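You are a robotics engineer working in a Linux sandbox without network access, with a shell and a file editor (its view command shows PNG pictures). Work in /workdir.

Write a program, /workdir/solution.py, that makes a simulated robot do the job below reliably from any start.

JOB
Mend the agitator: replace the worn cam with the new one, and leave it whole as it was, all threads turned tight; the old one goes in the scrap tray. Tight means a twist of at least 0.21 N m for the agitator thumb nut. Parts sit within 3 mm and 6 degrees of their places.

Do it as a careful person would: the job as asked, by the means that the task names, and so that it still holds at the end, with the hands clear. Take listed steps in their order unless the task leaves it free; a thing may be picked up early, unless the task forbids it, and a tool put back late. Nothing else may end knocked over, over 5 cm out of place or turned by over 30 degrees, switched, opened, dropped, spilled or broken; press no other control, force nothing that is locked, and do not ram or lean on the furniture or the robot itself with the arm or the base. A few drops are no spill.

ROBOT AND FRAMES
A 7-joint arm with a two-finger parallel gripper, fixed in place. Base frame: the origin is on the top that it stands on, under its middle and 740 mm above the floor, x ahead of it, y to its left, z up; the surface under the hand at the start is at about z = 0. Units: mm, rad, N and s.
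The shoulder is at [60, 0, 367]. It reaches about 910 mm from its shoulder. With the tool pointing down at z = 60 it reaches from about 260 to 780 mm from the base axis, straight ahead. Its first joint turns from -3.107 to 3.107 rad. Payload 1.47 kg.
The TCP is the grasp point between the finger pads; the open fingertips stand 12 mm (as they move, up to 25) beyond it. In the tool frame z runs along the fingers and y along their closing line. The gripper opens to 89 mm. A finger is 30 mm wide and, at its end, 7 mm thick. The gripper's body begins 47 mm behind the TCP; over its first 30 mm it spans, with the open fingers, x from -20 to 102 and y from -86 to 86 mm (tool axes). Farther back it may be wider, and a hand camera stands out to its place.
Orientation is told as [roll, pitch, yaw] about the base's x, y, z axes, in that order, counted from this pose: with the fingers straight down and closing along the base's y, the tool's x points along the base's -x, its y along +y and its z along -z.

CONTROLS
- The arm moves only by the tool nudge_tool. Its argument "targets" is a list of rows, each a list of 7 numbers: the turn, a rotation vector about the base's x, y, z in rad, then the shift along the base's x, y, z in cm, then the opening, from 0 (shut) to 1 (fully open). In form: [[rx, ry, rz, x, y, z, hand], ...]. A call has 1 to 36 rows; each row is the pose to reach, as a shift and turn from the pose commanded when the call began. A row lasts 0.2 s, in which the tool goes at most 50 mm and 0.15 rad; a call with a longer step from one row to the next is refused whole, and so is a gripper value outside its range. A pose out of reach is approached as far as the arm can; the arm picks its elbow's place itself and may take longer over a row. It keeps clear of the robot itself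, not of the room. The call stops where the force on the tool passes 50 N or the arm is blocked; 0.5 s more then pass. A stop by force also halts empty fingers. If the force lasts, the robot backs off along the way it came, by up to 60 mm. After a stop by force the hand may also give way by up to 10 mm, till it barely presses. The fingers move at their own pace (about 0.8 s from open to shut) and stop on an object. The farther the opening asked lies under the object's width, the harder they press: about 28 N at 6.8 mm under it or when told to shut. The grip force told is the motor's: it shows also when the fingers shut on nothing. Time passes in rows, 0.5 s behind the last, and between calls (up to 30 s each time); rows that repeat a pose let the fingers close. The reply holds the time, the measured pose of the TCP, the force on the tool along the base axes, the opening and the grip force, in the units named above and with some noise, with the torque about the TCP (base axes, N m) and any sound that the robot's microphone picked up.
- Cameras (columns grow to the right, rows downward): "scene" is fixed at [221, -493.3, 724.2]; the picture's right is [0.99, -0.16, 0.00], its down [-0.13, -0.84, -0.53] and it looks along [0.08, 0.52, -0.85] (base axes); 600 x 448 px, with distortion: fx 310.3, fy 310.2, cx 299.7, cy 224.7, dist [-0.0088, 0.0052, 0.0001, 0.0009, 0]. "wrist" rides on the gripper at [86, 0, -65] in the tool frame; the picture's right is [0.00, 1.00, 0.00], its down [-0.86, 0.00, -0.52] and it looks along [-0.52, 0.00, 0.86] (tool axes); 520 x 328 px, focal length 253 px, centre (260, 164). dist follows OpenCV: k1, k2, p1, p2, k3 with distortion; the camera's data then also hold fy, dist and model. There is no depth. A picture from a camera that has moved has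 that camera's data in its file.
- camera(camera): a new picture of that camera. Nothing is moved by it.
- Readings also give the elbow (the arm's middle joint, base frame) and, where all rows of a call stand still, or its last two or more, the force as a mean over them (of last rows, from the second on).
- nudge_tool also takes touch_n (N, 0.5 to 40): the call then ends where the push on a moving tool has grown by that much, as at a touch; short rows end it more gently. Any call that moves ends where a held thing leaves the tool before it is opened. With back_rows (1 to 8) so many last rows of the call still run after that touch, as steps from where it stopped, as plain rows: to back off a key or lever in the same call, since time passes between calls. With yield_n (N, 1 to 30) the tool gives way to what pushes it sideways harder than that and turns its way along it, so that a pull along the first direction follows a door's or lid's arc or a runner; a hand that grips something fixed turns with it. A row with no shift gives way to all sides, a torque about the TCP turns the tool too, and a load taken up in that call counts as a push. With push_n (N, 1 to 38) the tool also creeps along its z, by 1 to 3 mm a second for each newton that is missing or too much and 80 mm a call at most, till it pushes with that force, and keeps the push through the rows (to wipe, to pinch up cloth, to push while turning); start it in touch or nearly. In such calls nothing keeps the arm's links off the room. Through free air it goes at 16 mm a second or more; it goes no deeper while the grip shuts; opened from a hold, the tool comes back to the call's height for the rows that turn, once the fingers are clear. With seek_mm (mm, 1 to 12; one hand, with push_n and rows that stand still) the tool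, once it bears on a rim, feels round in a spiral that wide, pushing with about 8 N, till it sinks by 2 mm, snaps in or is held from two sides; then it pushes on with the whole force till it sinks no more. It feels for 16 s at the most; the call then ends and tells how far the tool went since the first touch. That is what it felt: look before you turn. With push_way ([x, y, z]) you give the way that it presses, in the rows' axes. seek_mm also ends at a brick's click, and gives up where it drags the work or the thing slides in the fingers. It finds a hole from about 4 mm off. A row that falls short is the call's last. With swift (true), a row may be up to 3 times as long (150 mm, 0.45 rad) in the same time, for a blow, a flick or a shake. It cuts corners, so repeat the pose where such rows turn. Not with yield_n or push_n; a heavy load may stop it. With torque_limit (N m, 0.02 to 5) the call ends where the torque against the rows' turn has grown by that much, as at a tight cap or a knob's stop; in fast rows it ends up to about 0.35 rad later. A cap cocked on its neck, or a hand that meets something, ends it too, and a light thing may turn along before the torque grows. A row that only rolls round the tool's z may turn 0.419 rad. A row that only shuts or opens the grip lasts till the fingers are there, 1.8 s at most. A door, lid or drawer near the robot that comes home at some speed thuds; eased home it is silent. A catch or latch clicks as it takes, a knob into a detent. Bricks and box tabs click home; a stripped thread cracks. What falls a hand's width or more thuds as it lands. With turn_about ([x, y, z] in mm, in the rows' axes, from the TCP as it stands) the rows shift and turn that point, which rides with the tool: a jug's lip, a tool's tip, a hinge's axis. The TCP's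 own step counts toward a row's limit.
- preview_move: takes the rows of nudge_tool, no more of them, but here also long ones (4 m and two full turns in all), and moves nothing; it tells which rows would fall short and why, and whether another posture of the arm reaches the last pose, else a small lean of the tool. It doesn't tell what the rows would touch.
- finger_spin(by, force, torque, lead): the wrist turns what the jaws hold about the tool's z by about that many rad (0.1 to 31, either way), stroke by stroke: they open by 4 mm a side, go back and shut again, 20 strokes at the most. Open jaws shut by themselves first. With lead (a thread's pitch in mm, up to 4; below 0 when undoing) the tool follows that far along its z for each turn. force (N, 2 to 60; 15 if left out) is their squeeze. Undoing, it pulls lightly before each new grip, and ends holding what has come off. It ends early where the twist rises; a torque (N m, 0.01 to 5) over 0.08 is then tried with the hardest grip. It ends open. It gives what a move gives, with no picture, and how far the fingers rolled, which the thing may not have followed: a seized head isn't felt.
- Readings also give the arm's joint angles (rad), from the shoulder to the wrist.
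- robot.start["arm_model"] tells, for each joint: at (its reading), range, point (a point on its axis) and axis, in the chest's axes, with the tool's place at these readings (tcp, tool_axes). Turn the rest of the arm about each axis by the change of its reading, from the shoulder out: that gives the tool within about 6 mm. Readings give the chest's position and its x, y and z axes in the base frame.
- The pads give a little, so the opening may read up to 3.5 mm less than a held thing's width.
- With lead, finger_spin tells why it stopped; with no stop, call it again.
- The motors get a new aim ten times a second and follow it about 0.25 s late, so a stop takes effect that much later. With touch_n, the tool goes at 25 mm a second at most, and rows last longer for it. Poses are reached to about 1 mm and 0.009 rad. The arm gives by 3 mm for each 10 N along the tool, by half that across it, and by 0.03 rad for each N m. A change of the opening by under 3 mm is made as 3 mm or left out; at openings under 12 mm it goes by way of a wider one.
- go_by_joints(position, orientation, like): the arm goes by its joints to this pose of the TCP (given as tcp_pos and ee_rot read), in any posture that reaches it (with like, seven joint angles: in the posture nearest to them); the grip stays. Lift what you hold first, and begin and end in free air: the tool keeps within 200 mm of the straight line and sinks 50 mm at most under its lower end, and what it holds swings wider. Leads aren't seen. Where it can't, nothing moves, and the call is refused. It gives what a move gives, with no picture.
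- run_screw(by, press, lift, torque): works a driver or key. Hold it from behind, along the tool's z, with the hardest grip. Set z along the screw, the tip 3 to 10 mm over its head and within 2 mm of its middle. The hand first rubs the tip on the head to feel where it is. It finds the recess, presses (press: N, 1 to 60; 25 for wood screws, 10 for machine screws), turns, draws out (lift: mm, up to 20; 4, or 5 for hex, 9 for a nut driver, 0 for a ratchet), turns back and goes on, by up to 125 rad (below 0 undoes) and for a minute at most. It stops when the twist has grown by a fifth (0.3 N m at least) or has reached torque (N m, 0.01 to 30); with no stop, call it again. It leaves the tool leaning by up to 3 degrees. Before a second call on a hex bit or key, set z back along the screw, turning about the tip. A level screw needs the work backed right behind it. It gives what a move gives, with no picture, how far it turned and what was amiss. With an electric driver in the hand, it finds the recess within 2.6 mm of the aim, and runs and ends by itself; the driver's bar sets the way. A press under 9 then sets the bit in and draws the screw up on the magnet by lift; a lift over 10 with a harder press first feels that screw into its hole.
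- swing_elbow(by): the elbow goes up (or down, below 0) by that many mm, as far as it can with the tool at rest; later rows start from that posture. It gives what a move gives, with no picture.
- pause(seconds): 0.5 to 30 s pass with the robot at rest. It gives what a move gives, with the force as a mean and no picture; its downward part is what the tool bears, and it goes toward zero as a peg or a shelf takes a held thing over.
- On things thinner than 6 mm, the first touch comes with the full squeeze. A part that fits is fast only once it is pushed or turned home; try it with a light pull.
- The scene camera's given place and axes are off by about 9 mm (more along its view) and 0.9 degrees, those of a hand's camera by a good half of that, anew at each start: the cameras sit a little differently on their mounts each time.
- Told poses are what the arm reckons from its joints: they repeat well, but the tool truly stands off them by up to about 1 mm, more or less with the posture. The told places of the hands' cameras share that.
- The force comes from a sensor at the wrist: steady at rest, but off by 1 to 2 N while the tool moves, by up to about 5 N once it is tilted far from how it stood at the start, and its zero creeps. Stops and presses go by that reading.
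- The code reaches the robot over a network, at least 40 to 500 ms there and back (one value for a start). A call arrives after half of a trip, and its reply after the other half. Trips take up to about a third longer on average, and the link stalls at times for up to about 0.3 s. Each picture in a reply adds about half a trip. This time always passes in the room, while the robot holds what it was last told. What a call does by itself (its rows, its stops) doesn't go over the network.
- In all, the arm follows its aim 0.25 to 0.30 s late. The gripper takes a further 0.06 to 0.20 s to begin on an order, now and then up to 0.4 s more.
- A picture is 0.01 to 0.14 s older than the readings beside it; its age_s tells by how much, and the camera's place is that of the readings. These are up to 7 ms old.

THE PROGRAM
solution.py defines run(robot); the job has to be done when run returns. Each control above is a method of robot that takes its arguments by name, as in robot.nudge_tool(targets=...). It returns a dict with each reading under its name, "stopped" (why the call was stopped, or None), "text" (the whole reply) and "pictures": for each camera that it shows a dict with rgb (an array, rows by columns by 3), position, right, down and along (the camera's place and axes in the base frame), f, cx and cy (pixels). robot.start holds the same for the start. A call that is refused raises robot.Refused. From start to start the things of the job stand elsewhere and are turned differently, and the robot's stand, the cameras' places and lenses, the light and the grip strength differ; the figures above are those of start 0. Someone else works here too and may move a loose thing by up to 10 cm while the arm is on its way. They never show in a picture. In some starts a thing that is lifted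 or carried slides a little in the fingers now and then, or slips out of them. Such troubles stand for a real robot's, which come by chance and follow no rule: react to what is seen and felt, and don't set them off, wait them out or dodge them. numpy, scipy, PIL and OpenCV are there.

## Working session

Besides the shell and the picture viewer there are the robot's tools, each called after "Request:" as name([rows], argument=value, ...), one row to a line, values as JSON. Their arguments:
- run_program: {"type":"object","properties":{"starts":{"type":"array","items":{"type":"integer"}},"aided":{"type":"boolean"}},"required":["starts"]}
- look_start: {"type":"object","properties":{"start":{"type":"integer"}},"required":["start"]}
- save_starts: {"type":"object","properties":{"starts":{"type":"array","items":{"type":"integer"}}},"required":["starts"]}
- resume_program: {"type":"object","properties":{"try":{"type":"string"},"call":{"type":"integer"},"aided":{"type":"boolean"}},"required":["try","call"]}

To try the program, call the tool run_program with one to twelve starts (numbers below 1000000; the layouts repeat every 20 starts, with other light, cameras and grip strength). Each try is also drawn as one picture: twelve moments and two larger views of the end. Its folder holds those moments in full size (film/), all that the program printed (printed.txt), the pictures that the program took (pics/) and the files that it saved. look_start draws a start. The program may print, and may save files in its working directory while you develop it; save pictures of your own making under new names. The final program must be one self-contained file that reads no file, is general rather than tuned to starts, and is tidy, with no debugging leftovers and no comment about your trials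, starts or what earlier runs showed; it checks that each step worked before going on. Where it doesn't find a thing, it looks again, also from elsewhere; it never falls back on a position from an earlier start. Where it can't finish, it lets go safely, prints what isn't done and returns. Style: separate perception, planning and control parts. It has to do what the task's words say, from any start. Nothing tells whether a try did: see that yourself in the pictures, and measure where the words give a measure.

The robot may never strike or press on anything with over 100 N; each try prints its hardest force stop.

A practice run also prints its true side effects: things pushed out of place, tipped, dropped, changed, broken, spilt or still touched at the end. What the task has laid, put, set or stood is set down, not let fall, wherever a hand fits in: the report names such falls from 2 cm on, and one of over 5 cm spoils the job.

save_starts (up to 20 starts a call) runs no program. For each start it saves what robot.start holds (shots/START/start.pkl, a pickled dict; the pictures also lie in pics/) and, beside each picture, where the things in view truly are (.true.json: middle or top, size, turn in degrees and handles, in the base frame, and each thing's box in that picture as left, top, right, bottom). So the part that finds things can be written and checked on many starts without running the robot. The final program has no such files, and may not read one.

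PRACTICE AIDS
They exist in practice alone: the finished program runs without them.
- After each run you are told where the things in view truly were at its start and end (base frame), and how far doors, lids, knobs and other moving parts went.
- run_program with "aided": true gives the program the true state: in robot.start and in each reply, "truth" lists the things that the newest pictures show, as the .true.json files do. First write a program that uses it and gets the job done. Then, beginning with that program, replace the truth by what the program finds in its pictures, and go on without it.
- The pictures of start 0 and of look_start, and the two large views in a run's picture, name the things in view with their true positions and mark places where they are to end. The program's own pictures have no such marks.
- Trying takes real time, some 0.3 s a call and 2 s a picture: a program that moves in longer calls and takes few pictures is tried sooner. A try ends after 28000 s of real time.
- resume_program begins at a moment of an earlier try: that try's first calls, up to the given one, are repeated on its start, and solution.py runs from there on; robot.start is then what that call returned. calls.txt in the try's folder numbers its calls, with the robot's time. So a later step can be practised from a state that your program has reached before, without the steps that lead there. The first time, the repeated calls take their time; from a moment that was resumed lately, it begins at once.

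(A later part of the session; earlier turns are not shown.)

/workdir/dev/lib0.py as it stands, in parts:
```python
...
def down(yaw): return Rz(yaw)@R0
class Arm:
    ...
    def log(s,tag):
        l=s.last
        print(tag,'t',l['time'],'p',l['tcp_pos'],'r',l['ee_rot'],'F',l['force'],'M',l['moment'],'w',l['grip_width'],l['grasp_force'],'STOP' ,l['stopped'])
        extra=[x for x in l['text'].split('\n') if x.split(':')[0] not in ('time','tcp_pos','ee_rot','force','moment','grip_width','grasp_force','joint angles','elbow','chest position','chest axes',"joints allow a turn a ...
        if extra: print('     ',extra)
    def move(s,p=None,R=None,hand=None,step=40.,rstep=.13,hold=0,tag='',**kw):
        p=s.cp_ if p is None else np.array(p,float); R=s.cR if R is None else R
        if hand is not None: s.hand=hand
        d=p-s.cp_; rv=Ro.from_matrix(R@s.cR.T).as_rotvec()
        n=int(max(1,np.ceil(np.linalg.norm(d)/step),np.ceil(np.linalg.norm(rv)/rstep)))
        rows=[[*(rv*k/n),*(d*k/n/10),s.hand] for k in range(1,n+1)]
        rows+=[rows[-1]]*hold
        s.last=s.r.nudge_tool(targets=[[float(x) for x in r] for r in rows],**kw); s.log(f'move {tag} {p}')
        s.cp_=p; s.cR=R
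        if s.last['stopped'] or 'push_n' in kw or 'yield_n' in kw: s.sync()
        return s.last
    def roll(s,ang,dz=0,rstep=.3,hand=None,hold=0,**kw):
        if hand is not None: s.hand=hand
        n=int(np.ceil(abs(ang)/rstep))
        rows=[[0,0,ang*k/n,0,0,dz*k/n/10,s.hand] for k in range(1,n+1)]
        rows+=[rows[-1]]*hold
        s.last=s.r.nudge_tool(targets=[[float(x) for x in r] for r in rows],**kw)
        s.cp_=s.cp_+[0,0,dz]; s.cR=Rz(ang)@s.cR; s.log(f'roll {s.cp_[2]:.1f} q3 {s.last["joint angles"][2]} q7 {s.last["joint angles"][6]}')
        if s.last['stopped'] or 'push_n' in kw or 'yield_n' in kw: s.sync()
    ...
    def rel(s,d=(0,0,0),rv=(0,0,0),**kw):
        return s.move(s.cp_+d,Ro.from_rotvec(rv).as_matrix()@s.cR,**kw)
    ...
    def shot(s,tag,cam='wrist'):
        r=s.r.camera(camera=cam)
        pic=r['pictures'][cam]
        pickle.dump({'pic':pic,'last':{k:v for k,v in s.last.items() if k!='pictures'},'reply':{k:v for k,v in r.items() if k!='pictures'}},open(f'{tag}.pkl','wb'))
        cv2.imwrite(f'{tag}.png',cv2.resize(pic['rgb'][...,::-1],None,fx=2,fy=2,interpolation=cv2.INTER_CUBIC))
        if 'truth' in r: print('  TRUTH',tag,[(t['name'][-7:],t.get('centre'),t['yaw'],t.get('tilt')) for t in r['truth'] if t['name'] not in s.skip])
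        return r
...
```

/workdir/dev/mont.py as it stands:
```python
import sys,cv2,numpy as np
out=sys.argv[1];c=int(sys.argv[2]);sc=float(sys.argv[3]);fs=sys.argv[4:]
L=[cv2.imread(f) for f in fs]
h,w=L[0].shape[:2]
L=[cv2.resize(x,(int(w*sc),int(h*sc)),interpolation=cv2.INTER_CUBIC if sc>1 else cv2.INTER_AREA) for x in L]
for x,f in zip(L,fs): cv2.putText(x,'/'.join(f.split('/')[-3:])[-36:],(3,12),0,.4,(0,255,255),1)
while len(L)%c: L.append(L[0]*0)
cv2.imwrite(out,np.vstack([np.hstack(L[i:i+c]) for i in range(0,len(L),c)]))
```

Request:
resume_program(try="004_start0", call=32, aided=true)

```text
start 0: the program ran to its end; ended at 137 s after 65 calls; force stops 0; side effects: ag nut is still touched; picture: runs/006_start0/film.png
truly, at the start (base frame, mm): agitator base middle [318.0, -160.0, 86.0], turned -90.0 degrees; agitator auger middle [318.0, -160.0, 131.0], turned -90.0 degrees; new cam middle [342.0, -390.0, 17.0], turned 63.0 degrees; softener cup middle [318.0, -160.0, 214.0], turned -90.0 degrees; scrap top [231.0, 85.0, 4.0], turned -97.0 degrees; leaflet middle [560.0, -480.0, 133.0], turned -100.0 degrees
truly, at the end (base frame, mm): agitator base middle [318.0, -160.0, 86.0], turned -90.0 degrees; agitator auger middle [319.0, -160.0, 131.0], turned -90.0 degrees; new cam middle [342.0, -390.0, 17.0], turned 63.0 degrees; agitator seal middle [318.0, -160.0, 195.0], turned -90.0 degrees; agitator thumb nut middle [318.0, -160.0, 245.0], turned 54.0 degrees; softener cup middle [450.0, 30.0, 38.0], turned -90.0 degrees; worn cam middle [318.0, -160.0, 173.0], turned -90.0 degrees; scrap top [231.0, 85.0, 4.0], turned -97.0 degrees; scrap tray middle [231.0, 85.0, 15.0], turned -97.0 degrees; leaflet middle [560.0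, -480.0, 133.0], turned -100.0 degrees
2] F [-0.2, 0.2, 0.1] M [-0.04, -0.04, 0.0] w 44.8 0.1 STOP None
move  [ 318.   -160.    231.25] t 118.3 p [318.1, -159.7, 231.8] r [0.0, -0.003, 0.314] F [0.0, 1.3, 0.6] M [0.01, 0.05, 0.01] w 30.4 27.6 STOP None
      ['mean force: [-0.09, 0.77, 0.27]']
roll 232.0 q3 -0.138 q7 -1.431 t 121.9 p [318.3, -159.5, 232.8] r [0.0, -0.002, -2.198] F [0.2, 0.0, 0.4] M [-0.02, 0.0, 0.03] w 30.4 27.9 STOP None
      ['mean force: [0.38, -0.3, 0.54]']
move  [ 318. -160.  234.] t 123.1 p [318.2, -159.5, 232.8] r [0.0, -0.002, -2.199] F [2.4, -1.5, -4.3] M [-0.01, -0.06, 0.03] w 30.4 28.2 STOP None
      ['mean force: [2.5, -1.5, -4.37]']
  TRUTH s7 [('or seal', [318.0, -160.0, 195.0], -90.0, 0), ('umb nut', [318.0, -160.0, 212.0], -162.0, 0)]
move  [ 318. -160.  232.] t 124.0 p [318.3, -159.5, 232.8] r [0.0, -0.002, -2.199] F [0.0, 0.1, 0.3] M [-0.01, -0.02, 0.03] w 30.4 28.3 STOP None
move  [ 318. -160.  232.] t 125.0 p [318.2, -159.5, 232.7] r [0.0, -0.002, -2.199] F [0.2, 0.1, 0.1] M [-0.02, 0.02, 0.0] w 44.8 0.1 STOP None
      ['mean force: [0.19, -0.05, 0.21]']
roll 232.0 q3 0.557 q7 1.998 t 127.7 p [318.3, -159.8, 232.3] r [0.003, -0.002, 0.316] F [0.0, -0.1, -0.1] M [0.01, -0.01, -0.01] w 44.8 0.1 STOP None
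move  [ 318. -160.  232.] t 129.3 p [318.5, -159.5, 232.6] r [0.003, -0.002, 0.316] F [0.2, -0.4, 0.4] M [0.08, 0.05, 0.0] w 30.4 28.2 STOP None
      ['mean force: [0.06, 0.16, 0.46]']
roll 232.8 q3 -0.133 q7 -1.435 t 132.9 p [317.7, -159.6, 233.5] r [-0.002, 0.0, -2.201] F [0.2, -0.4, 0.1] M [0.0, -0.01, 0.0] w 30.4 28.3 STOP None
      ['mean force: [0.42, -0.53, 0.28]']
move  [ 318.   -160.    234.75] t 134.1 p [318.1, -159.6, 235.4] r [-0.002, 0.0, -2.201] F [0.3, -0.4, -0.5] M [0.05, 0.04, -0.01] w 30.4 27.6 STOP None
      ['mean force: [0.22, -0.21, -0.5]']
  TRUTH s8 [('or seal', [318.0, -160.0, 195.0], -90.0, 0), ('umb nut', [318.0, -160.0, 215.0], 54.0, 0)]
move  [ 318.   -160.    244.75] t 135.4 p [317.8, -159.8, 245.6] r [-0.002, 0.0, -2.203] F [0.2, 0.2, -0.7] M [-0.03, 0.01, 0.0] w 30.4 27.5 STOP None
      ['mean force: [-0.02, 0.12, -0.49]']
  TRUTH e0 [('or seal', [318.0, -160.0, 195.0], -90.0, 0), ('umb nut', [318.0, -160.0, 225.0], 54.0, 0)]
move  [ 318.   -160.    264.75] t 136.7 p [318.0, -160.1, 265.2] r [-0.004, 0.0, -2.201] F [0.2, 0.0, -0.4] M [-0.01, 0.03, 0.0] w 30.4 27.6 STOP None
      ['mean force: [-0.18, -0.08, -0.25]']
  TRUTH e1 [('or seal', [318.0, -160.0, 195.0], -90.0, 0), ('umb nut', [318.0, -160.0, 245.0], 54.0, 0)]
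```

```bash
cd /workdir/runs/006_start0 && cut -c1-200 printed.txt | grep -v "w 44" | head -90
```

```text
move  [ 318. -160.  226.] t 34.6 p [317.8, -160.3, 226.1] r [0.003, 0.0, 0.313] F [-0.1, 0.2, 0.4] M [-0.03, -0.02, 0.0] w 88.9 0.1 STOP None
move  [ 318. -160.  226.] t 36.6 p [317.7, -160.0, 225.8] r [0.003, 0.002, 0.314] F [-0.3, 1.5, 0.1] M [-0.17, 0.02, 0.06] w 30.4 27.6 STOP None
      ['mean force: [-0.19, 0.68, 0.44]']
roll 226.8 q3 -0.133 q7 -1.445 t 40.2 p [318.1, -159.5, 226.7] r [0.002, 0.003, -2.196] F [-0.7, 0.1, 0.5] M [-0.01, -0.05, 0.02] w 30.4 27.6 STOP None
      ['mean force: [-0.24, 0.18, 0.32]']
move  [ 318.   -160.    228.75] t 41.4 p [318.1, -159.5, 226.7] r [0.002, 0.004, -2.198] F [1.6, -1.1, -5.7] M [-0.01, -0.02, 0.02] w 30.4 27.8 STOP None
      ['mean force: [2.01, -1.25, -5.27]']
  TRUTH s0 [('or seal', [318.0, -160.0, 195.0], -90.0, 0), ('umb nut', [318.0, -160.0, 207.0], 126.0, 0)]
move  [ 318.   -160.    226.75] t 43.0 p [318.1, -159.5, 226.7] r [0.002, 0.004, -2.198] F [0.3, -0.1, 0.2] M [-0.01, 0.01, 0.02] w 30.4 28.0 STOP None
      ['mean force: [0.0, 0.01, -0.56]']
move  [ 318.   -160.    226.75] t 49.2 p [318.4, -159.6, 226.9] r [-0.002, -0.002, 0.312] F [0.0, 0.4, 0.3] M [-0.02, 0.01, -0.02] w 30.4 28.0 STOP None
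      ['mean force: [-0.1, 0.11, 0.39]']
roll 227.5 q3 -0.131 q7 -1.445 t 52.8 p [318.0, -160.1, 227.4] r [-0.003, -0.002, -2.194] F [-1.7, -0.3, 1.7] M [0.03, -0.05, -0.02] w 30.4 28.0 STOP None
      ['mean force: [0.04, -0.5, 1.47]']
move  [ 318.  -160.   229.5] t 54.0 p [317.9, -160.1, 227.4] r [-0.002, -0.002, -2.196] F [-0.8, 0.3, -1.6] M [-0.15, -0.21, 0.0] w 30.4 27.9 STOP None
      ['mean force: [2.34, -1.77, -4.74]']
  TRUTH s1 [('or seal', [318.0, -160.0, 195.0], -90.0, 0), ('umb nut', [318.0, -160.0, 208.0], -18.0, 0)]
move  [ 318.  -160.   227.5] t 54.9 p [317.9, -160.1, 227.4] r [-0.002, -0.002, -2.196] F [1.3, -0.3, 0.1] M [-0.02, 0.08, 0.02] w 30.4 28.2 STOP None
      ['mean force: [0.15, 0.08, -0.06]']
move  [ 318.  -160.   227.5] t 60.1 p [317.6, -160.0, 227.4] r [0.0, -0.002, 0.316] F [0.2, 0.8, 0.2] M [0.04, 0.04, -0.01] w 30.4 27.9 STOP None
      ['mean force: [0.19, 0.55, 0.25]']
roll 228.3 q3 -0.12 q7 -1.443 t 63.7 p [318.2, -159.4, 228.1] r [-0.002, 0.0, -2.199] F [-0.2, 0.4, 0.2] M [-0.04, 0.07, 0.02] w 30.4 27.9 STOP None
      ['mean force: [-0.02, 0.76, 0.62]']
move  [ 318.   -160.    230.25] t 64.9 p [318.2, -159.4, 228.1] r [-0.002, 0.0, -2.201] F [1.7, -0.9, -5.5] M [-0.05, -0.06, -0.01] w 30.4 28.1 STOP None
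      ['mean force: [2.35, -1.06, -5.28]']
  TRUTH s2 [('or seal', [318.0, -160.0, 195.0], -90.0, 0), ('umb nut', [318.0, -160.0, 209.0], -162.0, 0)]
move  [ 318.   -160.    228.25] t 66.5 p [318.2, -159.4, 228.1] r [-0.002, 0.0, -2.201] F [0.4, 0.0, 0.0] M [-0.03, -0.01, 0.01] w 30.4 27.8 STOP None
      ['mean force: [0.11, 0.09, -0.25]']
move  [ 318.   -160.    228.25] t 72.6 p [318.0, -159.7, 228.4] r [0.0, 0.0, 0.312] F [1.1, 0.0, 0.0] M [0.12, 0.08, 0.02] w 30.4 28.0 STOP None
      ['mean force: [0.28, 0.0, 0.35]']
roll 229.0 q3 -0.122 q7 -1.447 t 76.2 p [317.9, -159.9, 229.3] r [0.0, 0.003, -2.199] F [0.2, 0.0, 0.7] M [-0.02, 0.02, 0.02] w 30.4 28.4 STOP None
      ['mean force: [0.15, 0.0, 0.71]']
move  [ 318. -160.  231.] t 77.4 p [317.9, -159.9, 229.3] r [0.0, 0.003, -2.201] F [2.3, -1.2, -4.5] M [-0.06, -0.02, 0.03] w 30.4 28.7 STOP None
      ['mean force: [2.45, -1.43, -4.46]']
  TRUTH s3 [('or seal', [318.0, -160.0, 195.0], -90.0, 0), ('umb nut', [318.0, -160.0, 209.0], 54.0, 0)]
move  [ 318. -160.  229.] t 78.3 p [317.9, -159.9, 229.3] r [0.0, 0.003, -2.201] F [0.2, -0.2, 0.4] M [0.01, 0.02, 0.03] w 30.4 27.9 STOP None
      ['mean force: [0.21, -0.01, 0.34]']
move  [ 318. -160.  229.] t 83.5 p [317.8, -159.9, 229.1] r [0.0, 0.0, 0.314] F [-0.6, 1.8, 0.4] M [0.03, -0.03, 0.0] w 30.4 27.8 STOP None
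      ['mean force: [-0.16, 1.07, 0.52]']
roll 229.8 q3 -0.122 q7 -1.445 t 87.1 p [318.0, -159.7, 229.8] r [0.0, 0.0, -2.195] F [-0.2, 0.1, 0.3] M [-0.03, -0.03, 0.0] w 30.4 27.7 STOP None
      ['mean force: [0.15, 0.0, 0.32]']
move  [ 318.   -160.    231.75] t 88.3 p [318.0, -159.7, 229.8] r [0.0, 0.0, -2.195] F [2.2, -1.4, -4.9] M [-0.03, -0.04, 0.02] w 30.4 28.0 STOP None
      ['mean force: [2.24, -1.42, -4.79]']
  TRUTH s4 [('or seal', [318.0, -160.0, 195.0], -90.0, 0), ('umb nut', [318.0, -160.0, 210.0], -90.0, 0)]
move  [ 318.   -160.    229.75] t 90.0 p [318.0, -159.7, 229.8] r [0.0, 0.0, -2.195] F [0.9, -0.6, -0.2] M [0.02, 0.02, 0.02] w 30.4 27.3 STOP None
      ['mean force: [0.21, -0.07, -0.39]']
move  [ 318.   -160.    229.75] t 96.1 p [318.1, -159.7, 230.3] r [0.0, -0.002, 0.314] F [0.1, -0.1, 0.1] M [0.02, -0.01, 0.0] w 30.4 28.0 STOP None
      ['mean force: [0.16, 0.17, 0.43]']
roll 230.5 q3 -0.155 q7 -1.428 t 99.7 p [318.0, -160.1, 231.1] r [0.0, -0.002, -2.197] F [0.3, -0.4, 0.5] M [0.03, 0.0, 0.01] w 30.4 27.3 STOP None
      ['mean force: [0.24, -0.38, 0.44]']
move  [ 318.  -160.   232.5] t 100.9 p [318.0, -160.1, 231.1] r [0.0, -0.002, -2.199] F [2.1, -1.9, -4.5] M [0.01, -0.07, 0.01] w 30.4 28.3 STOP None
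      ['mean force: [2.16, -1.69, -4.53]']
  TRUTH s5 [('or seal', [318.0, -160.0, 195.0], -90.0, 0), ('umb nut', [318.0, -160.0, 211.0], 126.0, 0)]
move  [ 318.  -160.   230.5] t 101.8 p [318.0, -160.1, 231.1] r [0.0, -0.002, -2.199] F [0.0, -0.2, 0.1] M [0.0, -0.02, 0.0] w 30.4 27.4 STOP None
      ['mean force: [-0.08, -0.08, 0.08]']
move  [ 318.  -160.   230.5] t 107.2 p [318.3, -159.9, 231.1] r [0.002, -0.002, 0.314] F [0.2, -0.2, 0.0] M [0.06, 0.03, 0.0] w 30.4 28.0 STOP None
      ['mean force: [0.15, 0.36, 0.4]']
roll 231.3 q3 -0.15 q7 -1.428 t 110.8 p [317.9, -159.8, 231.5] r [0.002, -0.002, -2.199] F [0.5, -0.3, 0.3] M [0.04, 0.02, 0.01] w 30.4 27.9 STOP None
      ['mean force: [0.59, -0.48, 0.19]']
move  [ 318.   -160.    233.25] t 112.0 p [317.9, -159.8, 231.6] r [0.004, -0.002, -2.201] F [2.4, -1.6, -4.8] M [0.0, -0.05, 0.02] w 30.4 28.1 STOP None
      ['mean force: [2.7, -1.65, -4.71]']
  TRUTH s6 [('or seal', [318.0, -160.0, 195.0], -90.0, 0), ('umb nut', [318.0, -160.0, 212.0], -18.0, 0)]
move  [ 318.   -160.    231.25] t 112.9 p [317.9, -159.8, 231.5] r [0.002, -0.002, -2.201] F [0.2, -0.1, 0.1] M [0.02, 0.02, 0.02] w 30.4 27.9 STOP None
      ['mean force: [0.28, -0.23, 0.0]']
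move  [ 318.   -160.    231.25] t 118.3 p [318.1, -159.7, 231.8] r [0.0, -0.003, 0.314] F [0.0, 1.3, 0.6] M [0.01, 0.05, 0.01] w 30.4 27.6 STOP None
      ['mean force: [-0.09, 0.77, 0.27]']
roll 232.0 q3 -0.138 q7 -1.431 t 121.9 p [318.3, -159.5, 232.8] r [0.0, -0.002, -2.198] F [0.2, 0.0, 0.4] M [-0.02, 0.0, 0.03] w 30.4 27.9 STOP None
      ['mean force: [0.38, -0.3, 0.54]']
move  [ 318. -160.  234.] t 123.1 p [318.2, -159.5, 232.8] r [0.0, -0.002, -2.199] F [2.4, -1.5, -4.3] M [-0.01, -0.06, 0.03] w 30.4 28.2 STOP None
      ['mean force: [2.5, -1.5, -4.37]']
  TRUTH s7 [('or seal', [318.0, -160.0, 195.0], -90.0, 0), ('umb nut', [318.0, -160.0, 212.0], -162.0, 0)]
move  [ 318. -160.  232.] t 124.0 p [318.3, -159.5, 232.8] r [0.0, -0.002, -2.199] F [0.0, 0.1, 0.3] M [-0.01, -0.02, 0.03] w 30.4 28.3 STOP None
      ['mean force: [0.19, -0.05, 0.21]']
move  [ 318. -160.  232.] t 129.3 p [318.5, -159.5, 232.6] r [0.003, -0.002, 0.316] F [0.2, -0.4, 0.4] M [0.08, 0.05, 0.0] w 30.4 28.2 STOP None
      ['mean force: [0.06, 0.16, 0.46]']
roll 232.8 q3 -0.133 q7 -1.435 t 132.9 p [317.7, -159.6, 233.5] r [-0.002, 0.0, -2.201] F [0.2, -0.4, 0.1] M [0.0, -0.01, 0.0] w 30.4 28.3 STOP None
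      ['mean force: [0.42, -0.53, 0.28]']
move  [ 318.   -160.    234.75] t 134.1 p [318.1, -159.6, 235.4] r [-0.002, 0.0, -2.201] F [0.3, -0.4, -0.5] M [0.05, 0.04, -0.01] w 30.4 27.6 STOP None
      ['mean force: [0.22, -0.21, -0.5]']
  TRUTH s8 [('or seal', [318.0, -160.0, 195.0], -90.0, 0), ('umb nut', [318.0, -160.0, 215.0], 54.0, 0)]
move  [ 318.   -160.    244.75] t 135.4 p [317.8, -159.8, 245.6] r [-0.002, 0.0, -2.203] F [0.2, 0.2, -0.7] M [-0.03, 0.01, 0.0] w 30.4 27.5 STOP None
      ['mean force: [-0.02, 0.12, -0.49]']
  TRUTH e0 [('or seal', [318.0, -160.0, 195.0], -90.0, 0), ('umb nut', [318.0, -160.0, 225.0], 54.0, 0)]
move  [ 318.   -160.    264.75] t 136.7 p [318.0, -160.1, 265.2] r [-0.004, 0.0, -2.201] F [0.2, 0.0, -0.4] M [-0.01, 0.03, 0.0] w 30.4 27.6 STOP None
      ['mean force: [-0.18, -0.08, -0.25]']
  TRUTH e1 [('or seal', [318.0, -160.0, 195.0], -90.0, 0), ('umb nut', [318.0, -160.0, 245.0], 54.0, 0)]
```

```bash
cd /workdir && sed -i "s/        if extra: print('     ',extra)/        extra=[x for x in extra if not x.startswith(('stopped in','mean force'))]\n        if extra: print('     ',extra)/; s/'STOP' ,l\['stopped'\])/l.get('mean force',''),(l['stopped'] or '')[:60])/" dev/lib0.py; cat dev/lib0.py > solution.py; cat >> solution.py <<'E'
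def run(robot):
    a=Arm(robot); a.skip+=('softener cup','agitator auger')
    c=np.array([318,-160,0.]); R=down(-2.199)
    a.cp_=c+[0,0,264.75]; a.cR=R
    def put(xy,z,tag):
        a.move([*xy,290]); a.move([*xy,z+15]); a.move([*xy,z-5],step=2,touch_n=3); a.move(hand=.7); a.rel((0,0,40)); a.shot(tag); a.move([*xy,290])
    a.move(c+[0,0,290])
    put((480,-80),27,'pn')
    a.move(c+[0,0,290]); a.move(c+[0,0,216]); a.shot('se0'); a.move(hand=0,hold=2); a.shot('se1')
    a.rel((0,0,3),hold=2); a.rel((0,0,40),step=10,hold=2); a.shot('se2'); a.move(c+[0,0,290])
    put((370,60),26,'ps')
    a.move(c+[0,0,290]); a.move(c+[0,0,203]); a.shot('wc0'); a.move(hand=0,hold=2); a.shot('wc1')
    a.rel((0,0,3),hold=2); a.rel((0,0,10),hold=2); a.rel((0,0,60),step=10,hold=2); a.shot('wc2'); a.move(c+[0,0,290])
    put((240,85),51,'pw')
    a.move(c+[0,0,290]); a.move(c+[0,0,225],hand=1); a.shot('sh0')
    a.move(c+[0,0,250],down(np.pi)); a.move(c+[0,0,215],Ro.from_rotvec([0,0.7,0]).as_matrix()@down(np.pi)); a.shot('sh1')
    a.move(c+[0,0,250],down(np.pi)); a.move(c+[-40,0,245],Ro.from_rotvec([0,-0.55,0]).as_matrix()@down(np.pi)); a.shot('sh2')
    a.move(c+[0,0,290],R)
E
```

```text
(no output)
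```

```bash
cd /workdir; tail -3 runs/006_start0/calls.txt
```

```text
95 135.5 s camera
96 136.7 s nudge_tool
97 136.8 s camera
```

Request:
resume_program(try="006_start0", call=96, aided=true)

```text
start 0: the program ran to its end; ended at 207 s after 51 calls; force stops 1, the hardest at 50 N; side effects: none; picture: runs/007_start0/film.png
truly, at the start (base frame, mm): agitator base middle [318.0, -160.0, 86.0], turned -90.0 degrees; agitator auger middle [318.0, -160.0, 131.0], turned -90.0 degrees; new cam middle [342.0, -390.0, 17.0], turned 63.0 degrees; softener cup middle [318.0, -160.0, 214.0], turned -90.0 degrees; scrap top [231.0, 85.0, 4.0], turned -97.0 degrees; leaflet middle [560.0, -480.0, 133.0], turned -100.0 degrees
truly, at the end (base frame, mm): agitator base middle [318.0, -160.0, 86.0], turned -90.0 degrees; agitator auger middle [318.0, -160.0, 131.0], turned -90.0 degrees; new cam middle [342.0, -390.0, 17.0], turned 63.0 degrees; agitator seal middle [371.0, 59.0, 5.0], turned -90.0 degrees; agitator thumb nut middle [481.0, -80.0, 7.0], turned 54.0 degrees; softener cup middle [454.0, 30.0, 38.0], turned -90.0 degrees; worn cam middle [240.0, 84.0, 21.0], turned -90.0 degrees; scrap top [231.0, 85.0, 4.0], turned -97.0 degrees; scrap tray middle [231.0, 85.0, 15.0], turned -97.0 degrees; leaflet middle [560.0, -480.0, 133.0], turned -100.0 degrees
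, -0.2] M [0.05, -0.01, 0.0] w 61.9 0.1 [0.09, -0.16, 0.11] 
      ['stops so far: 1, the hardest at 50 N']
move  [240.3  85.6  91.5] t 190.9 p [240.5, 85.8, 91.4] r [0.012, 0.002, -2.201] F [0.4, -0.1, -0.3] M [0.01, 0.04, -0.01] w 61.9 0.0  
      ['stops so far: 1, the hardest at 50 N']
  TRUTH pw [('new cam', [342.0, -390.0, 17.0], 63.0, 0), ('or seal', [371.0, 59.0, 5.0], -90.0, 0), ('umb nut', [481.0, -80.0, 7.0], 54.0, 0), ('orn cam', [240.0, 84.0, 21.0], -90.0, 0)]
move  [240.  85. 290.] t 192.6 p [240.2, 85.3, 290.3] r [0.012, 0.004, -2.203] F [0.3, -0.1, -0.1] M [0.01, 0.03, 0.0] w 61.9 0.0  
      ['stops so far: 1, the hardest at 50 N']
move  [ 318. -160.  290.] t 195.3 p [318.5, -158.9, 290.6] r [0.011, 0.002, -2.201] F [-0.1, 0.0, 0.0] M [0.0, -0.02, 0.0] w 61.9 0.1  
      ['stops so far: 1, the hardest at 50 N']
move  [ 318. -160.  225.] t 197.1 p [317.8, -159.5, 225.1] r [0.011, 0.002, -2.201] F [0.3, 0.0, 0.4] M [0.01, 0.03, 0.0] w 88.9 0.2  
      ['stops so far: 1, the hardest at 50 N']
  TRUTH sh0 [('new cam', [342.0, -390.0, 17.0], 63.0, 0), ('or seal', [371.0, 59.0, 5.0], -90.0, 0), ('umb nut', [481.0, -80.0, 7.0], 54.0, 0), ('orn cam', [240.0, 84.0, 21.0], -90.0, 0)]
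move  [ 318. -160.  250.] t 199.4 p [318.1, -159.7, 249.6] r [-0.002, 0.0, 3.14] F [0.2, -0.1, 0.0] M [0.01, 0.01, 0.01] w 88.9 0.0  
      ['stops so far: 1, the hardest at 50 N']
move  [ 318. -160.  215.] t 201.2 p [318.3, -160.4, 215.2] r [0.002, -0.702, 3.137] F [0.1, -0.2, 0.3] M [0.03, -0.05, 0.0] w 88.9 0.1  
      ['stops so far: 1, the hardest at 50 N']
  TRUTH sh1 [('new cam', [342.0, -390.0, 17.0], 63.0, 0), ('or seal', [371.0, 59.0, 5.0], -90.0, 0), ('umb nut', [481.0, -80.0, 7.0], 54.0, 0), ('orn cam', [240.0, 84.0, 21.0], -90.0, 0)]
move  [ 318. -160.  250.] t 203.1 p [317.7, -160.0, 250.3] r [-0.002, 0.004, 3.142] F [0.1, -0.1, 0.2] M [0.02, 0.01, 0.0] w 88.9 0.0  
      ['stops so far: 1, the hardest at 50 N']
move  [ 278. -160.  245.] t 204.7 p [278.2, -159.1, 244.8] r [0.0, 0.548, 3.142] F [0.1, -0.2, 0.7] M [0.02, 0.07, 0.03] w 88.9 0.0  
      ['stops so far: 1, the hardest at 50 N']
  TRUTH sh2 [('new cam', [342.0, -390.0, 17.0], 63.0, 0), ('or seal', [371.0, 59.0, 5.0], -90.0, 0), ('umb nut', [481.0, -80.0, 7.0], 54.0, 0), ('orn cam', [240.0, 84.0, 21.0], -90.0, 0)]
move  [ 318. -160.  290.] t 207.2 p [317.8, -159.3, 290.0] r [-0.002, 0.002, -2.199] F [0.3, -0.4, -0.1] M [0.06, 0.04, 0.0] w 88.9 0.1  
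      ['stops so far: 1, the hardest at 50 N']
```

```bash
cd /workdir/runs/007_start0 && cut -c1-230 printed.txt | grep -E "stopped|\] $|\] \[|TRUTH|^  " | head -50;  python3 /workdir/dev/mont.py /workdir/dev/v.png 3 0.6 ../006_start0/e1.png pn.png se0.png se2.png ps.png wc0.png wc2.png pw.png sh?.png; tail -2 calls.txt
```

```text
move  [480. -80.  22.] t 145.2 p [480.6, -79.7, 26.9] r [0.002, -0.002, -2.201] F [0.2, 0.0, 0.3] M [-0.02, 0.04, 0.0] w 30.4 27.7  stopped in row 10: the force on the tool changed by as much 
move  [480.6 -79.7  26.9] t 146.7 p [480.6, -79.6, 26.8] r [0.002, -0.002, -2.201] F [0.2, -0.2, 0.0] M [0.01, 0.01, 0.0] w 61.9 0.1 [0.12, 0.04, 0.24] 
  TRUTH pn [('new cam', [342.0, -390.0, 17.0], 63.0, 0), ('or seal', [318.0, -160.0, 195.0], -90.0, 0), ('umb nut', [481.0, -80.0, 7.0], 54.0, 0), ('orn cam', [318.0, -160.0, 173.0], -90.0, 0)]
  TRUTH se0 [('new cam', [342.0, -390.0, 17.0], 63.0, 0), ('or seal', [318.0, -160.0, 195.0], -90.0, 0), ('umb nut', [481.0, -80.0, 7.0], 54.0, 0), ('orn cam', [318.0, -160.0, 173.0], -90.0, 0)]
move  [ 318. -160.  216.] t 154.1 p [317.5, -160.4, 216.2] r [0.0, -0.002, -2.201] F [0.5, 0.0, 0.9] M [-0.02, 0.0, 0.0] w 35.0 27.5 [0.33, -0.04, 0.57] 
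  TRUTH se1 [('new cam', [342.0, -390.0, 17.0], 63.0, 0), ('or seal', [318.0, -160.0, 195.0], -90.0, 0), ('umb nut', [481.0, -80.0, 7.0], 54.0, 0), ('orn cam', [318.0, -160.0, 173.0], -90.0, 0)]
move  [ 318. -160.  219.] t 155.4 p [317.4, -160.3, 219.2] r [0.0, -0.002, -2.201] F [0.2, 0.2, 0.0] M [-0.04, 0.02, 0.0] w 35.0 27.8 [0.21, 0.02, 0.09] 
move  [ 318. -160.  259.] t 157.2 p [317.8, -160.0, 259.5] r [0.0, -0.002, -2.201] F [0.1, 0.0, 0.0] M [-0.01, 0.01, 0.0] w 35.0 27.8 [0.17, 0.11, 0.16] 
  TRUTH se2 [('new cam', [342.0, -390.0, 17.0], 63.0, 0), ('or seal', [318.0, -160.0, 238.0], -90.0, 0), ('umb nut', [481.0, -80.0, 7.0], 54.0, 0), ('orn cam', [318.0, -160.0, 173.0], -90.0, 0)]
move  [370.  60.  21.] t 164.4 p [369.7, 58.5, 32.9] r [0.01, 0.002, -2.203] F [0.4, -0.2, 0.4] M [0.02, 0.05, 0.0] w 35.0 28.1  stopped in row 6: the force on the tool passed its limit at 
      ['stops so far: 1, the hardest at 50 N']
move  [369.7  58.5  32.9] t 166.4 p [369.7, 59.6, 33.3] r [0.01, 0.002, -2.203] F [0.4, -0.3, 0.2] M [0.04, 0.06, 0.01] w 61.9 0.0 [0.31, -0.16, 0.25] 
      ['stops so far: 1, the hardest at 50 N']
      ['stops so far: 1, the hardest at 50 N']
  TRUTH ps [('new cam', [342.0, -390.0, 17.0], 63.0, 0), ('or seal', [371.0, 59.0, 5.0], -90.0, 0), ('umb nut', [481.0, -80.0, 7.0], 54.0, 0), ('orn cam', [318.0, -160.0, 173.0], -90.0, 0)]
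      ['stops so far: 1, the hardest at 50 N']
      ['stops so far: 1, the hardest at 50 N']
      ['stops so far: 1, the hardest at 50 N']
  TRUTH wc0 [('new cam', [342.0, -390.0, 17.0], 63.0, 0), ('or seal', [371.0, 59.0, 5.0], -90.0, 0), ('umb nut', [481.0, -80.0, 7.0], 54.0, 0), ('orn cam', [318.0, -160.0, 173.0], -90.0, 0)]
move  [ 318. -160.  203.] t 175.7 p [318.5, -158.9, 203.4] r [0.01, 0.004, -2.202] F [0.5, 1.5, 0.5] M [-0.04, 0.0, 0.01] w 41.4 28.2 [0.15, 0.03, 0.27] 
      ['stops so far: 1, the hardest at 50 N']
  TRUTH wc1 [('new cam', [342.0, -390.0, 17.0], 63.0, 0), ('or seal', [371.0, 59.0, 5.0], -90.0, 0), ('umb nut', [481.0, -80.0, 7.0], 54.0, 0), ('orn cam', [318.0, -160.0, 173.0], -90.0, 0)]
move  [ 318. -160.  206.] t 177.0 p [318.4, -158.9, 206.4] r [0.01, 0.002, -2.202] F [0.2, -0.1, 0.0] M [0.0, 0.02, -0.01] w 41.4 27.5 [0.13, -0.05, -0.05] 
      ['stops so far: 1, the hardest at 50 N']
move  [ 318. -160.  216.] t 178.2 p [318.2, -159.0, 216.3] r [0.01, 0.002, -2.202] F [0.0, -0.3, -0.2] M [0.04, 0.0, 0.01] w 41.4 27.6 [0.16, -0.14, -0.07] 
      ['stops so far: 1, the hardest at 50 N']
move  [ 318. -160.  276.] t 180.4 p [318.3, -158.9, 276.6] r [0.01, 0.002, -2.202] F [0.4, -0.2, -0.1] M [0.02, 0.05, 0.0] w 41.4 27.6 [0.06, -0.19, -0.05] 
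      ['stops so far: 1, the hardest at 50 N']
  TRUTH wc2 [('new cam', [342.0, -390.0, 17.0], 63.0, 0), ('or seal', [371.0, 59.0, 5.0], -90.0, 0), ('umb nut', [481.0, -80.0, 7.0], 54.0, 0), ('orn cam', [317.0, -160.0, 247.0], -90.0, 0)]
      ['stops so far: 1, the hardest at 50 N']
      ['stops so far: 1, the hardest at 50 N']
      ['stops so far: 1, the hardest at 50 N']
move  [240.  85.  46.] t 188.9 p [240.3, 85.6, 51.5] r [0.01, 0.002, -2.202] F [0.3, -0.1, 0.2] M [0.0, -0.01, 0.0] w 41.4 27.9  stopped in row 10: the force on the tool changed by as much 
      ['stops so far: 1, the hardest at 50 N']
move  [240.3  85.6  51.5] t 190.1 p [240.3, 85.6, 51.4] r [0.01, 0.002, -2.202] F [0.0, -0.3, -0.2] M [0.05, -0.01, 0.0] w 61.9 0.1 [0.09, -0.16, 0.11] 
      ['stops so far: 1, the hardest at 50 N']
      ['stops so far: 1, the hardest at 50 N']
  TRUTH pw [('new cam', [342.0, -390.0, 17.0], 63.0, 0), ('or seal', [371.0, 59.0, 5.0], -90.0, 0), ('umb nut', [481.0, -80.0, 7.0], 54.0, 0), ('orn cam', [240.0, 84.0, 21.0], -90.0, 0)]
      ['stops so far: 1, the hardest at 50 N']
      ['stops so far: 1, the hardest at 50 N']
      ['stops so far: 1, the hardest at 50 N']
  TRUTH sh0 [('new cam', [342.0, -390.0, 17.0], 63.0, 0), ('or seal', [371.0, 59.0, 5.0], -90.0, 0), ('umb nut', [481.0, -80.0, 7.0], 54.0, 0), ('orn cam', [240.0, 84.0, 21.0], -90.0, 0)]
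      ['stops so far: 1, the hardest at 50 N']
      ['stops so far: 1, the hardest at 50 N']
  TRUTH sh1 [('new cam', [342.0, -390.0, 17.0], 63.0, 0), ('or seal', [371.0, 59.0, 5.0], -90.0, 0), ('umb nut', [481.0, -80.0, 7.0], 54.0, 0), ('orn cam', [240.0, 84.0, 21.0], -90.0, 0)]
      ['stops so far: 1, the hardest at 50 N']
      ['stops so far: 1, the hardest at 50 N']
  TRUTH sh2 [('new cam', [342.0, -390.0, 17.0], 63.0, 0), ('or seal', [371.0, 59.0, 5.0], -90.0, 0), ('umb nut', [481.0, -80.0, 7.0], 54.0, 0), ('orn cam', [240.0, 84.0, 21.0], -90.0, 0)]
      ['stops so far: 1, the hardest at 50 N']
146 204.8 s camera
147 207.2 s nudge_tool
```

View /workdir/dev/v.png

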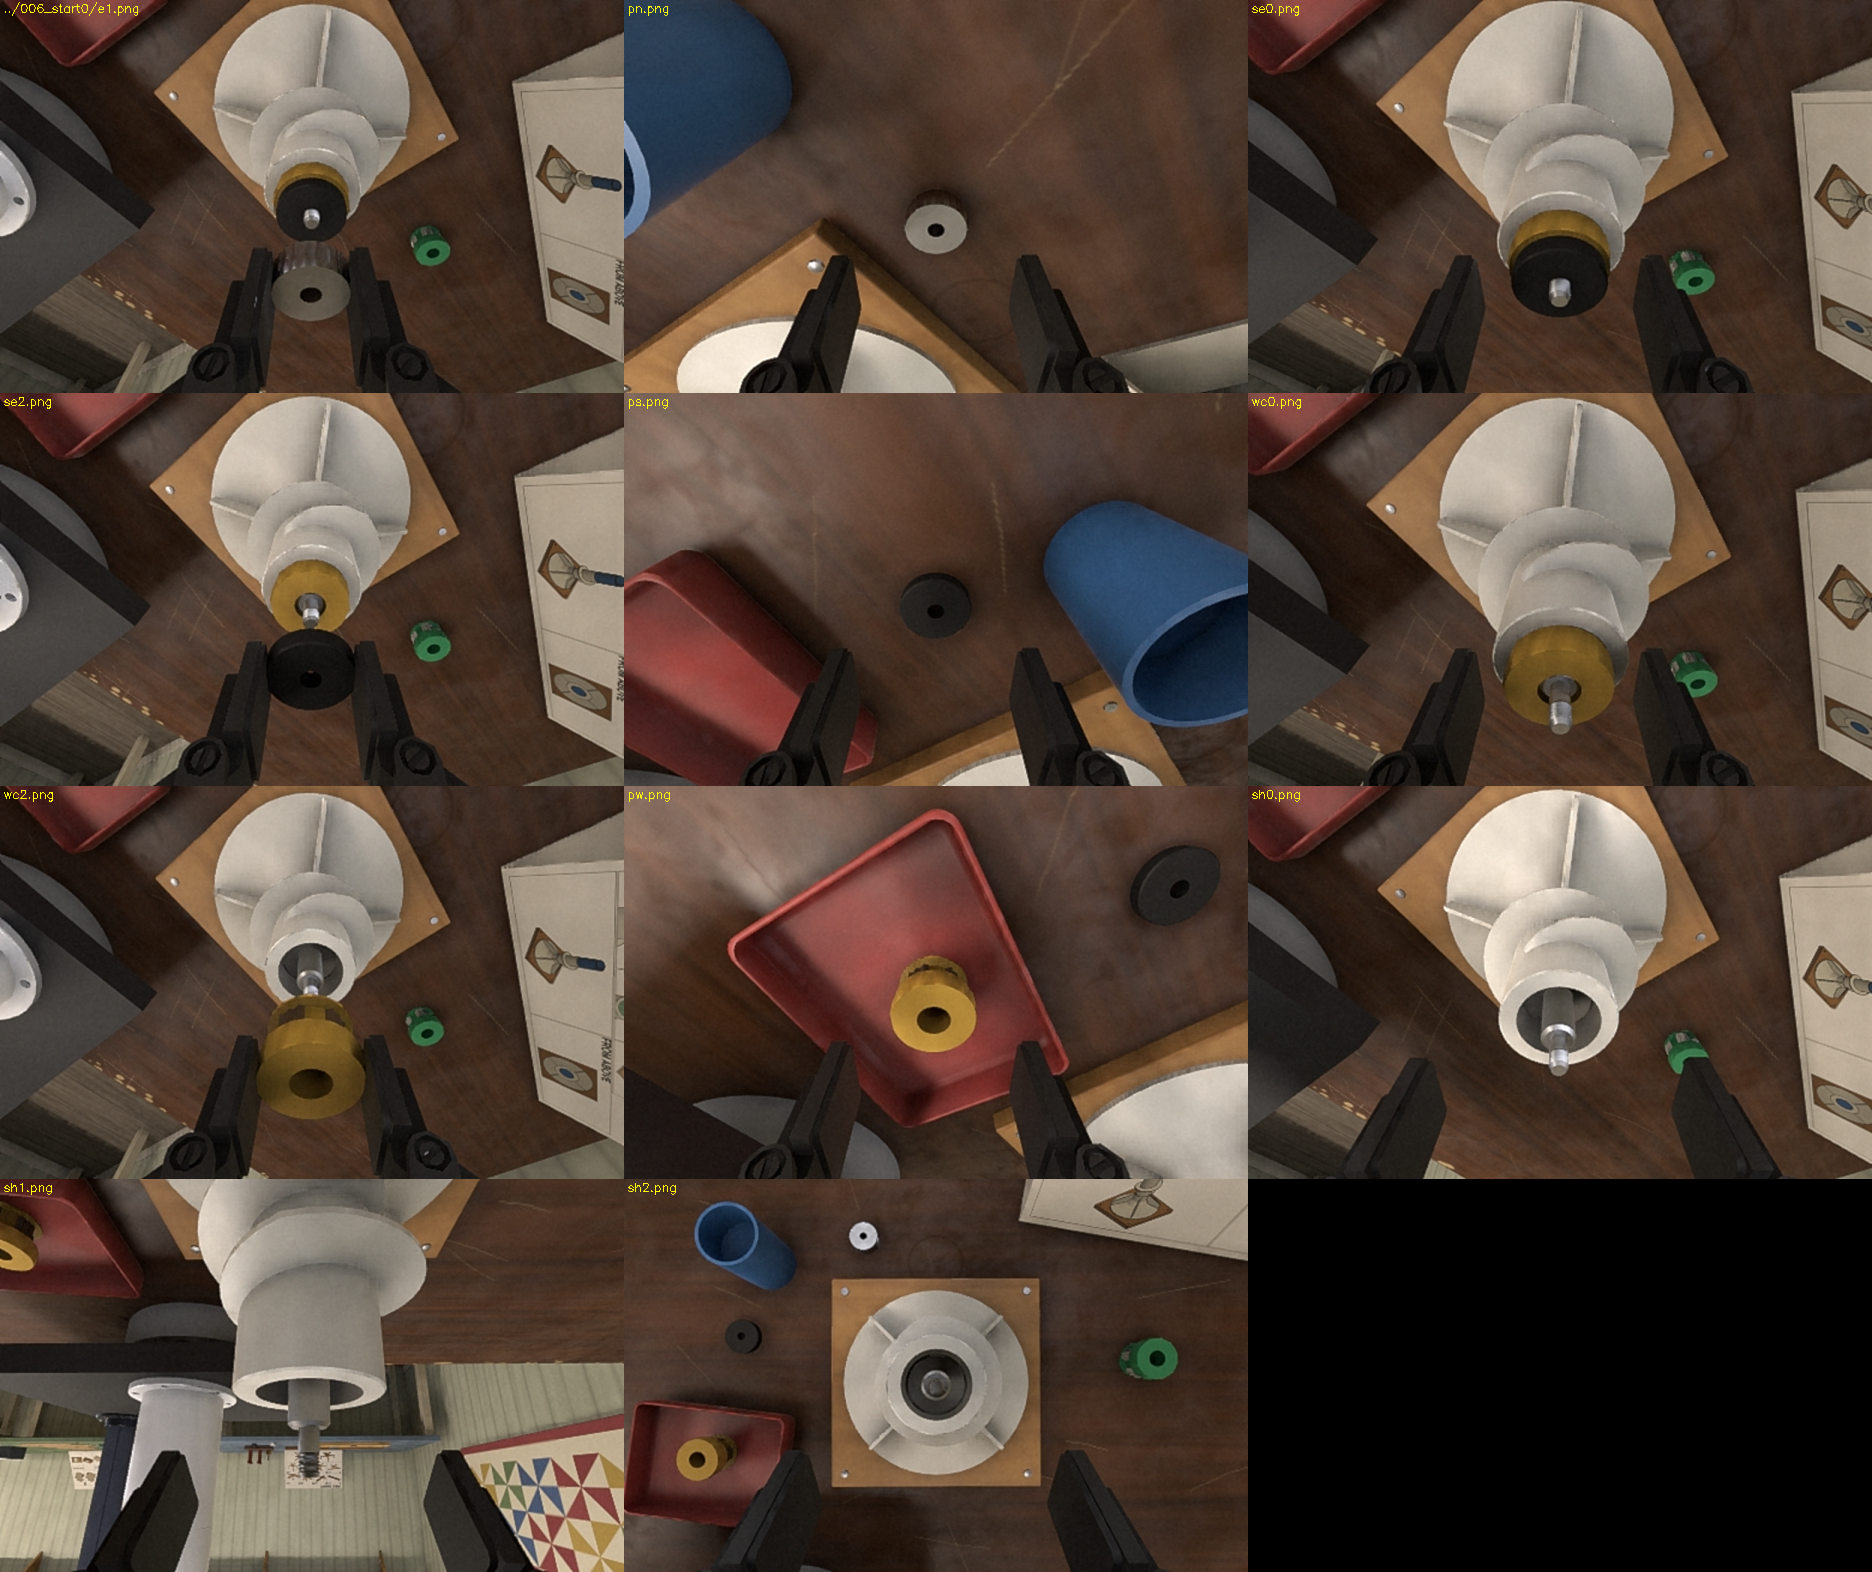

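```bash
cd /workdir && sed -i "s/startswith(('stopped in','mean force'))/startswith(('stopped in','mean force','stops so far'))/; s/s.log(f'move {tag} {p}')/(s.log(f'move {tag} {p}') if tag or s.last['stopped'] else None)/" dev/lib0.py; cat dev/lib0.py > solution.py; cat >> solution.py <<'E'
def run(robot):
    a=Arm(robot); a.skip+=('softener cup','agitator auger','worn cam')
    c=np.array([318,-160,0.]); R=down(-2.199)
    a.cp_=c+[0,0,290]; a.cR=R
    def get(xy,z,R=R):
        a.move([*xy,290],R,hand=.7); a.move([*xy,z+15]); a.move([*xy,z],step=3,touch_n=5); a.move(hand=0,hold=2,tag='grip'); a.move([*xy,290]); 
    get((342,-390),47,down(np.radians(63-36*6))); a.move(c+[0,0,290],R)
    a.move(c+[0,0,258]); a.move(c+[0,0,198],step=3,touch_n=4,tag='cam in'); a.move(hand=.7); a.shot('c'); a.move(c+[0,0,290])
    get((371,59),26,down(np.radians(-126-36))); a.move(c+[0,0,290],R)
    a.move(c+[0,0,238]); a.move(c+[0,0,212],step=1.5,touch_n=3,tag='seal in'); a.shot('s')
    a.move(push_n=8,seek_mm=3,hold=3,tag='seek'); a.move(hand=.7); a.shot('s2'); a.move(c+[0,0,290])
    get((481,-80),27); a.move(c+[0,0,290],down(np.radians(18+216-360)))
    a.move(c+[0,0,240]); a.move(c+[0,0,225],step=1.5,touch_n=3,tag='nut on'); a.shot('n')
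    S=np.radians(216)
    for k in range(11):
        if k: a.move(hand=0,hold=2)
        a.roll(-S,-1.25*S/6.283,hold=2,rstep=.15,torque_limit=.15)
        a.shot(f'n{k}')
        if a.last['stopped']: break
        a.move(hand=.5)
        a.roll(S,rstep=.41)
E
```

```text
(no output)
```

Request:
resume_program(try="007_start0", call=147, aided=true)

```text
start 0: the program ran to its end; ended at 368 s after 75 calls; force stops 0; side effects: ag nut is still touched; picture: runs/008_start0/film.png
truly, at the start (base frame, mm): agitator base middle [318.0, -160.0, 86.0], turned -90.0 degrees; agitator auger middle [318.0, -160.0, 131.0], turned -90.0 degrees; new cam middle [342.0, -390.0, 17.0], turned 63.0 degrees; softener cup middle [318.0, -160.0, 214.0], turned -90.0 degrees; scrap top [231.0, 85.0, 4.0], turned -97.0 degrees; leaflet middle [560.0, -480.0, 133.0], turned -100.0 degrees
truly, at the end (base frame, mm): agitator base middle [318.0, -160.0, 86.0], turned -90.0 degrees; agitator auger middle [318.0, -160.0, 131.0], turned -90.0 degrees; new cam middle [318.0, -160.0, 173.0], turned 90.0 degrees; agitator seal middle [318.0, -160.0, 195.0], turned -54.0 degrees; agitator thumb nut middle [318.0, -160.0, 206.0], turned 61.0 degrees; softener cup middle [454.0, 30.0, 38.0], turned -90.0 degrees; worn cam middle [239.0, 85.0, 21.0], turned -90.0 degrees; scrap top [231.0, 85.0, 4.0], turned -97.0 degrees; scrap tray middle [231.0, 85.0, 15.0], turned -97.0 degrees; leaflet middle [560.0, -480.0, 133.0], turned -100.0 degrees
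23, 0.03] w 30.4 27.6 [3.31, 3.93, 0.0] 
  TRUTH n3 [('new cam', [318.0, -160.0, 173.0], 90.0, 0), ('or seal', [318.0, -160.0, 195.0], -54.0, 0), ('umb nut', [318.0, -160.0, 210.0], -90.0, 0)]
roll 229.4 q3 -1.182 q7 -0.649 t 315.3 p [317.4, -159.8, 228.7] r [0.004, 0.0, -2.194] F [0.1, -0.1, -0.3] M [0.01, -0.01, 0.0] w 44.8 0.0  
roll 228.6 q3 -0.812 q7 2.693 t 323.1 p [319.0, -159.4, 227.7] r [0.0, -0.01, 0.312] F [6.4, 2.9, 0.0] M [0.04, -0.03, 0.03] w 30.4 27.5 [6.03, 3.17, 0.06] 
  TRUTH n4 [('new cam', [318.0, -160.0, 173.0], 90.0, 0), ('or seal', [318.0, -160.0, 195.0], -54.0, 0), ('umb nut', [318.0, -160.0, 209.0], 53.0, 0)]
roll 228.6 q3 -1.183 q7 -0.649 t 327.2 p [317.4, -160.5, 228.1] r [0.003, 0.0, -2.196] F [0.2, -0.2, -0.1] M [-0.01, 0.0, 0.02] w 44.8 0.2  
roll 227.9 q3 -0.801 q7 2.691 t 335.0 p [318.9, -159.6, 227.3] r [-0.001, -0.007, 0.307] F [3.0, 4.0, 0.3] M [-0.14, -0.12, 0.0] w 30.4 28.0 [2.83, 3.84, 0.02] 
  TRUTH n5 [('new cam', [318.0, -160.0, 173.0], 90.0, 0), ('or seal', [318.0, -160.0, 195.0], -54.0, 0), ('umb nut', [318.0, -160.0, 208.0], -163.0, 0)]
roll 227.9 q3 -1.185 q7 -0.658 t 339.1 p [316.7, -159.9, 227.2] r [0.0, 0.003, -2.192] F [0.2, -0.1, -0.2] M [-0.01, 0.0, 0.0] w 44.8 0.1  
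roll 227.1 q3 -0.805 q7 2.69 t 346.9 p [318.4, -159.7, 226.1] r [-0.002, -0.009, 0.309] F [3.6, 4.6, 0.0] M [-0.13, -0.12, 0.02] w 30.4 27.6 [3.28, 4.37, 0.04] 
  TRUTH n6 [('new cam', [318.0, -160.0, 173.0], 90.0, 0), ('or seal', [318.0, -160.0, 195.0], -54.0, 0), ('umb nut', [318.0, -160.0, 207.0], -19.0, 0)]
roll 227.1 q3 -1.189 q7 -0.658 t 351.6 p [317.2, -160.3, 226.7] r [0.0, 0.005, -2.196] F [0.4, 0.0, -0.2] M [-0.02, 0.03, 0.01] w 44.8 0.1  
roll 226.4 q3 -0.792 q7 2.683 t 359.6 p [318.6, -159.6, 225.8] r [-0.002, -0.007, 0.307] F [3.6, 4.0, 0.2] M [-0.16, -0.16, 0.03] w 30.4 28.3 [3.45, 4.19, 0.06] 
  TRUTH n7 [('new cam', [318.0, -160.0, 173.0], 90.0, 0), ('or seal', [318.0, -160.0, 195.0], -54.0, 0), ('umb nut', [318.0, -160.0, 207.0], 125.0, 0)]
roll 226.4 q3 -1.189 q7 -0.661 t 363.9 p [317.3, -159.9, 225.6] r [0.002, 0.004, -2.195] F [0.6, 0.3, 0.2] M [-0.06, 0.06, 0.0] w 44.8 0.1  
roll 225.6 q3 -1.141 q7 0.367 t 367.9 p [317.4, -159.5, 225.3] r [-0.002, 0.004, 2.96] F [-0.2, 1.4, 0.6] M [-0.06, 0.05, -0.37] w 30.4 27.3  stopped in row 9: the torque grew by the amount asked; the c
  TRUTH n8 [('new cam', [318.0, -160.0, 173.0], 90.0, 0), ('or seal', [318.0, -160.0, 195.0], -54.0, 0), ('umb nut', [318.0, -160.0, 206.0], 61.0, 0)]
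```

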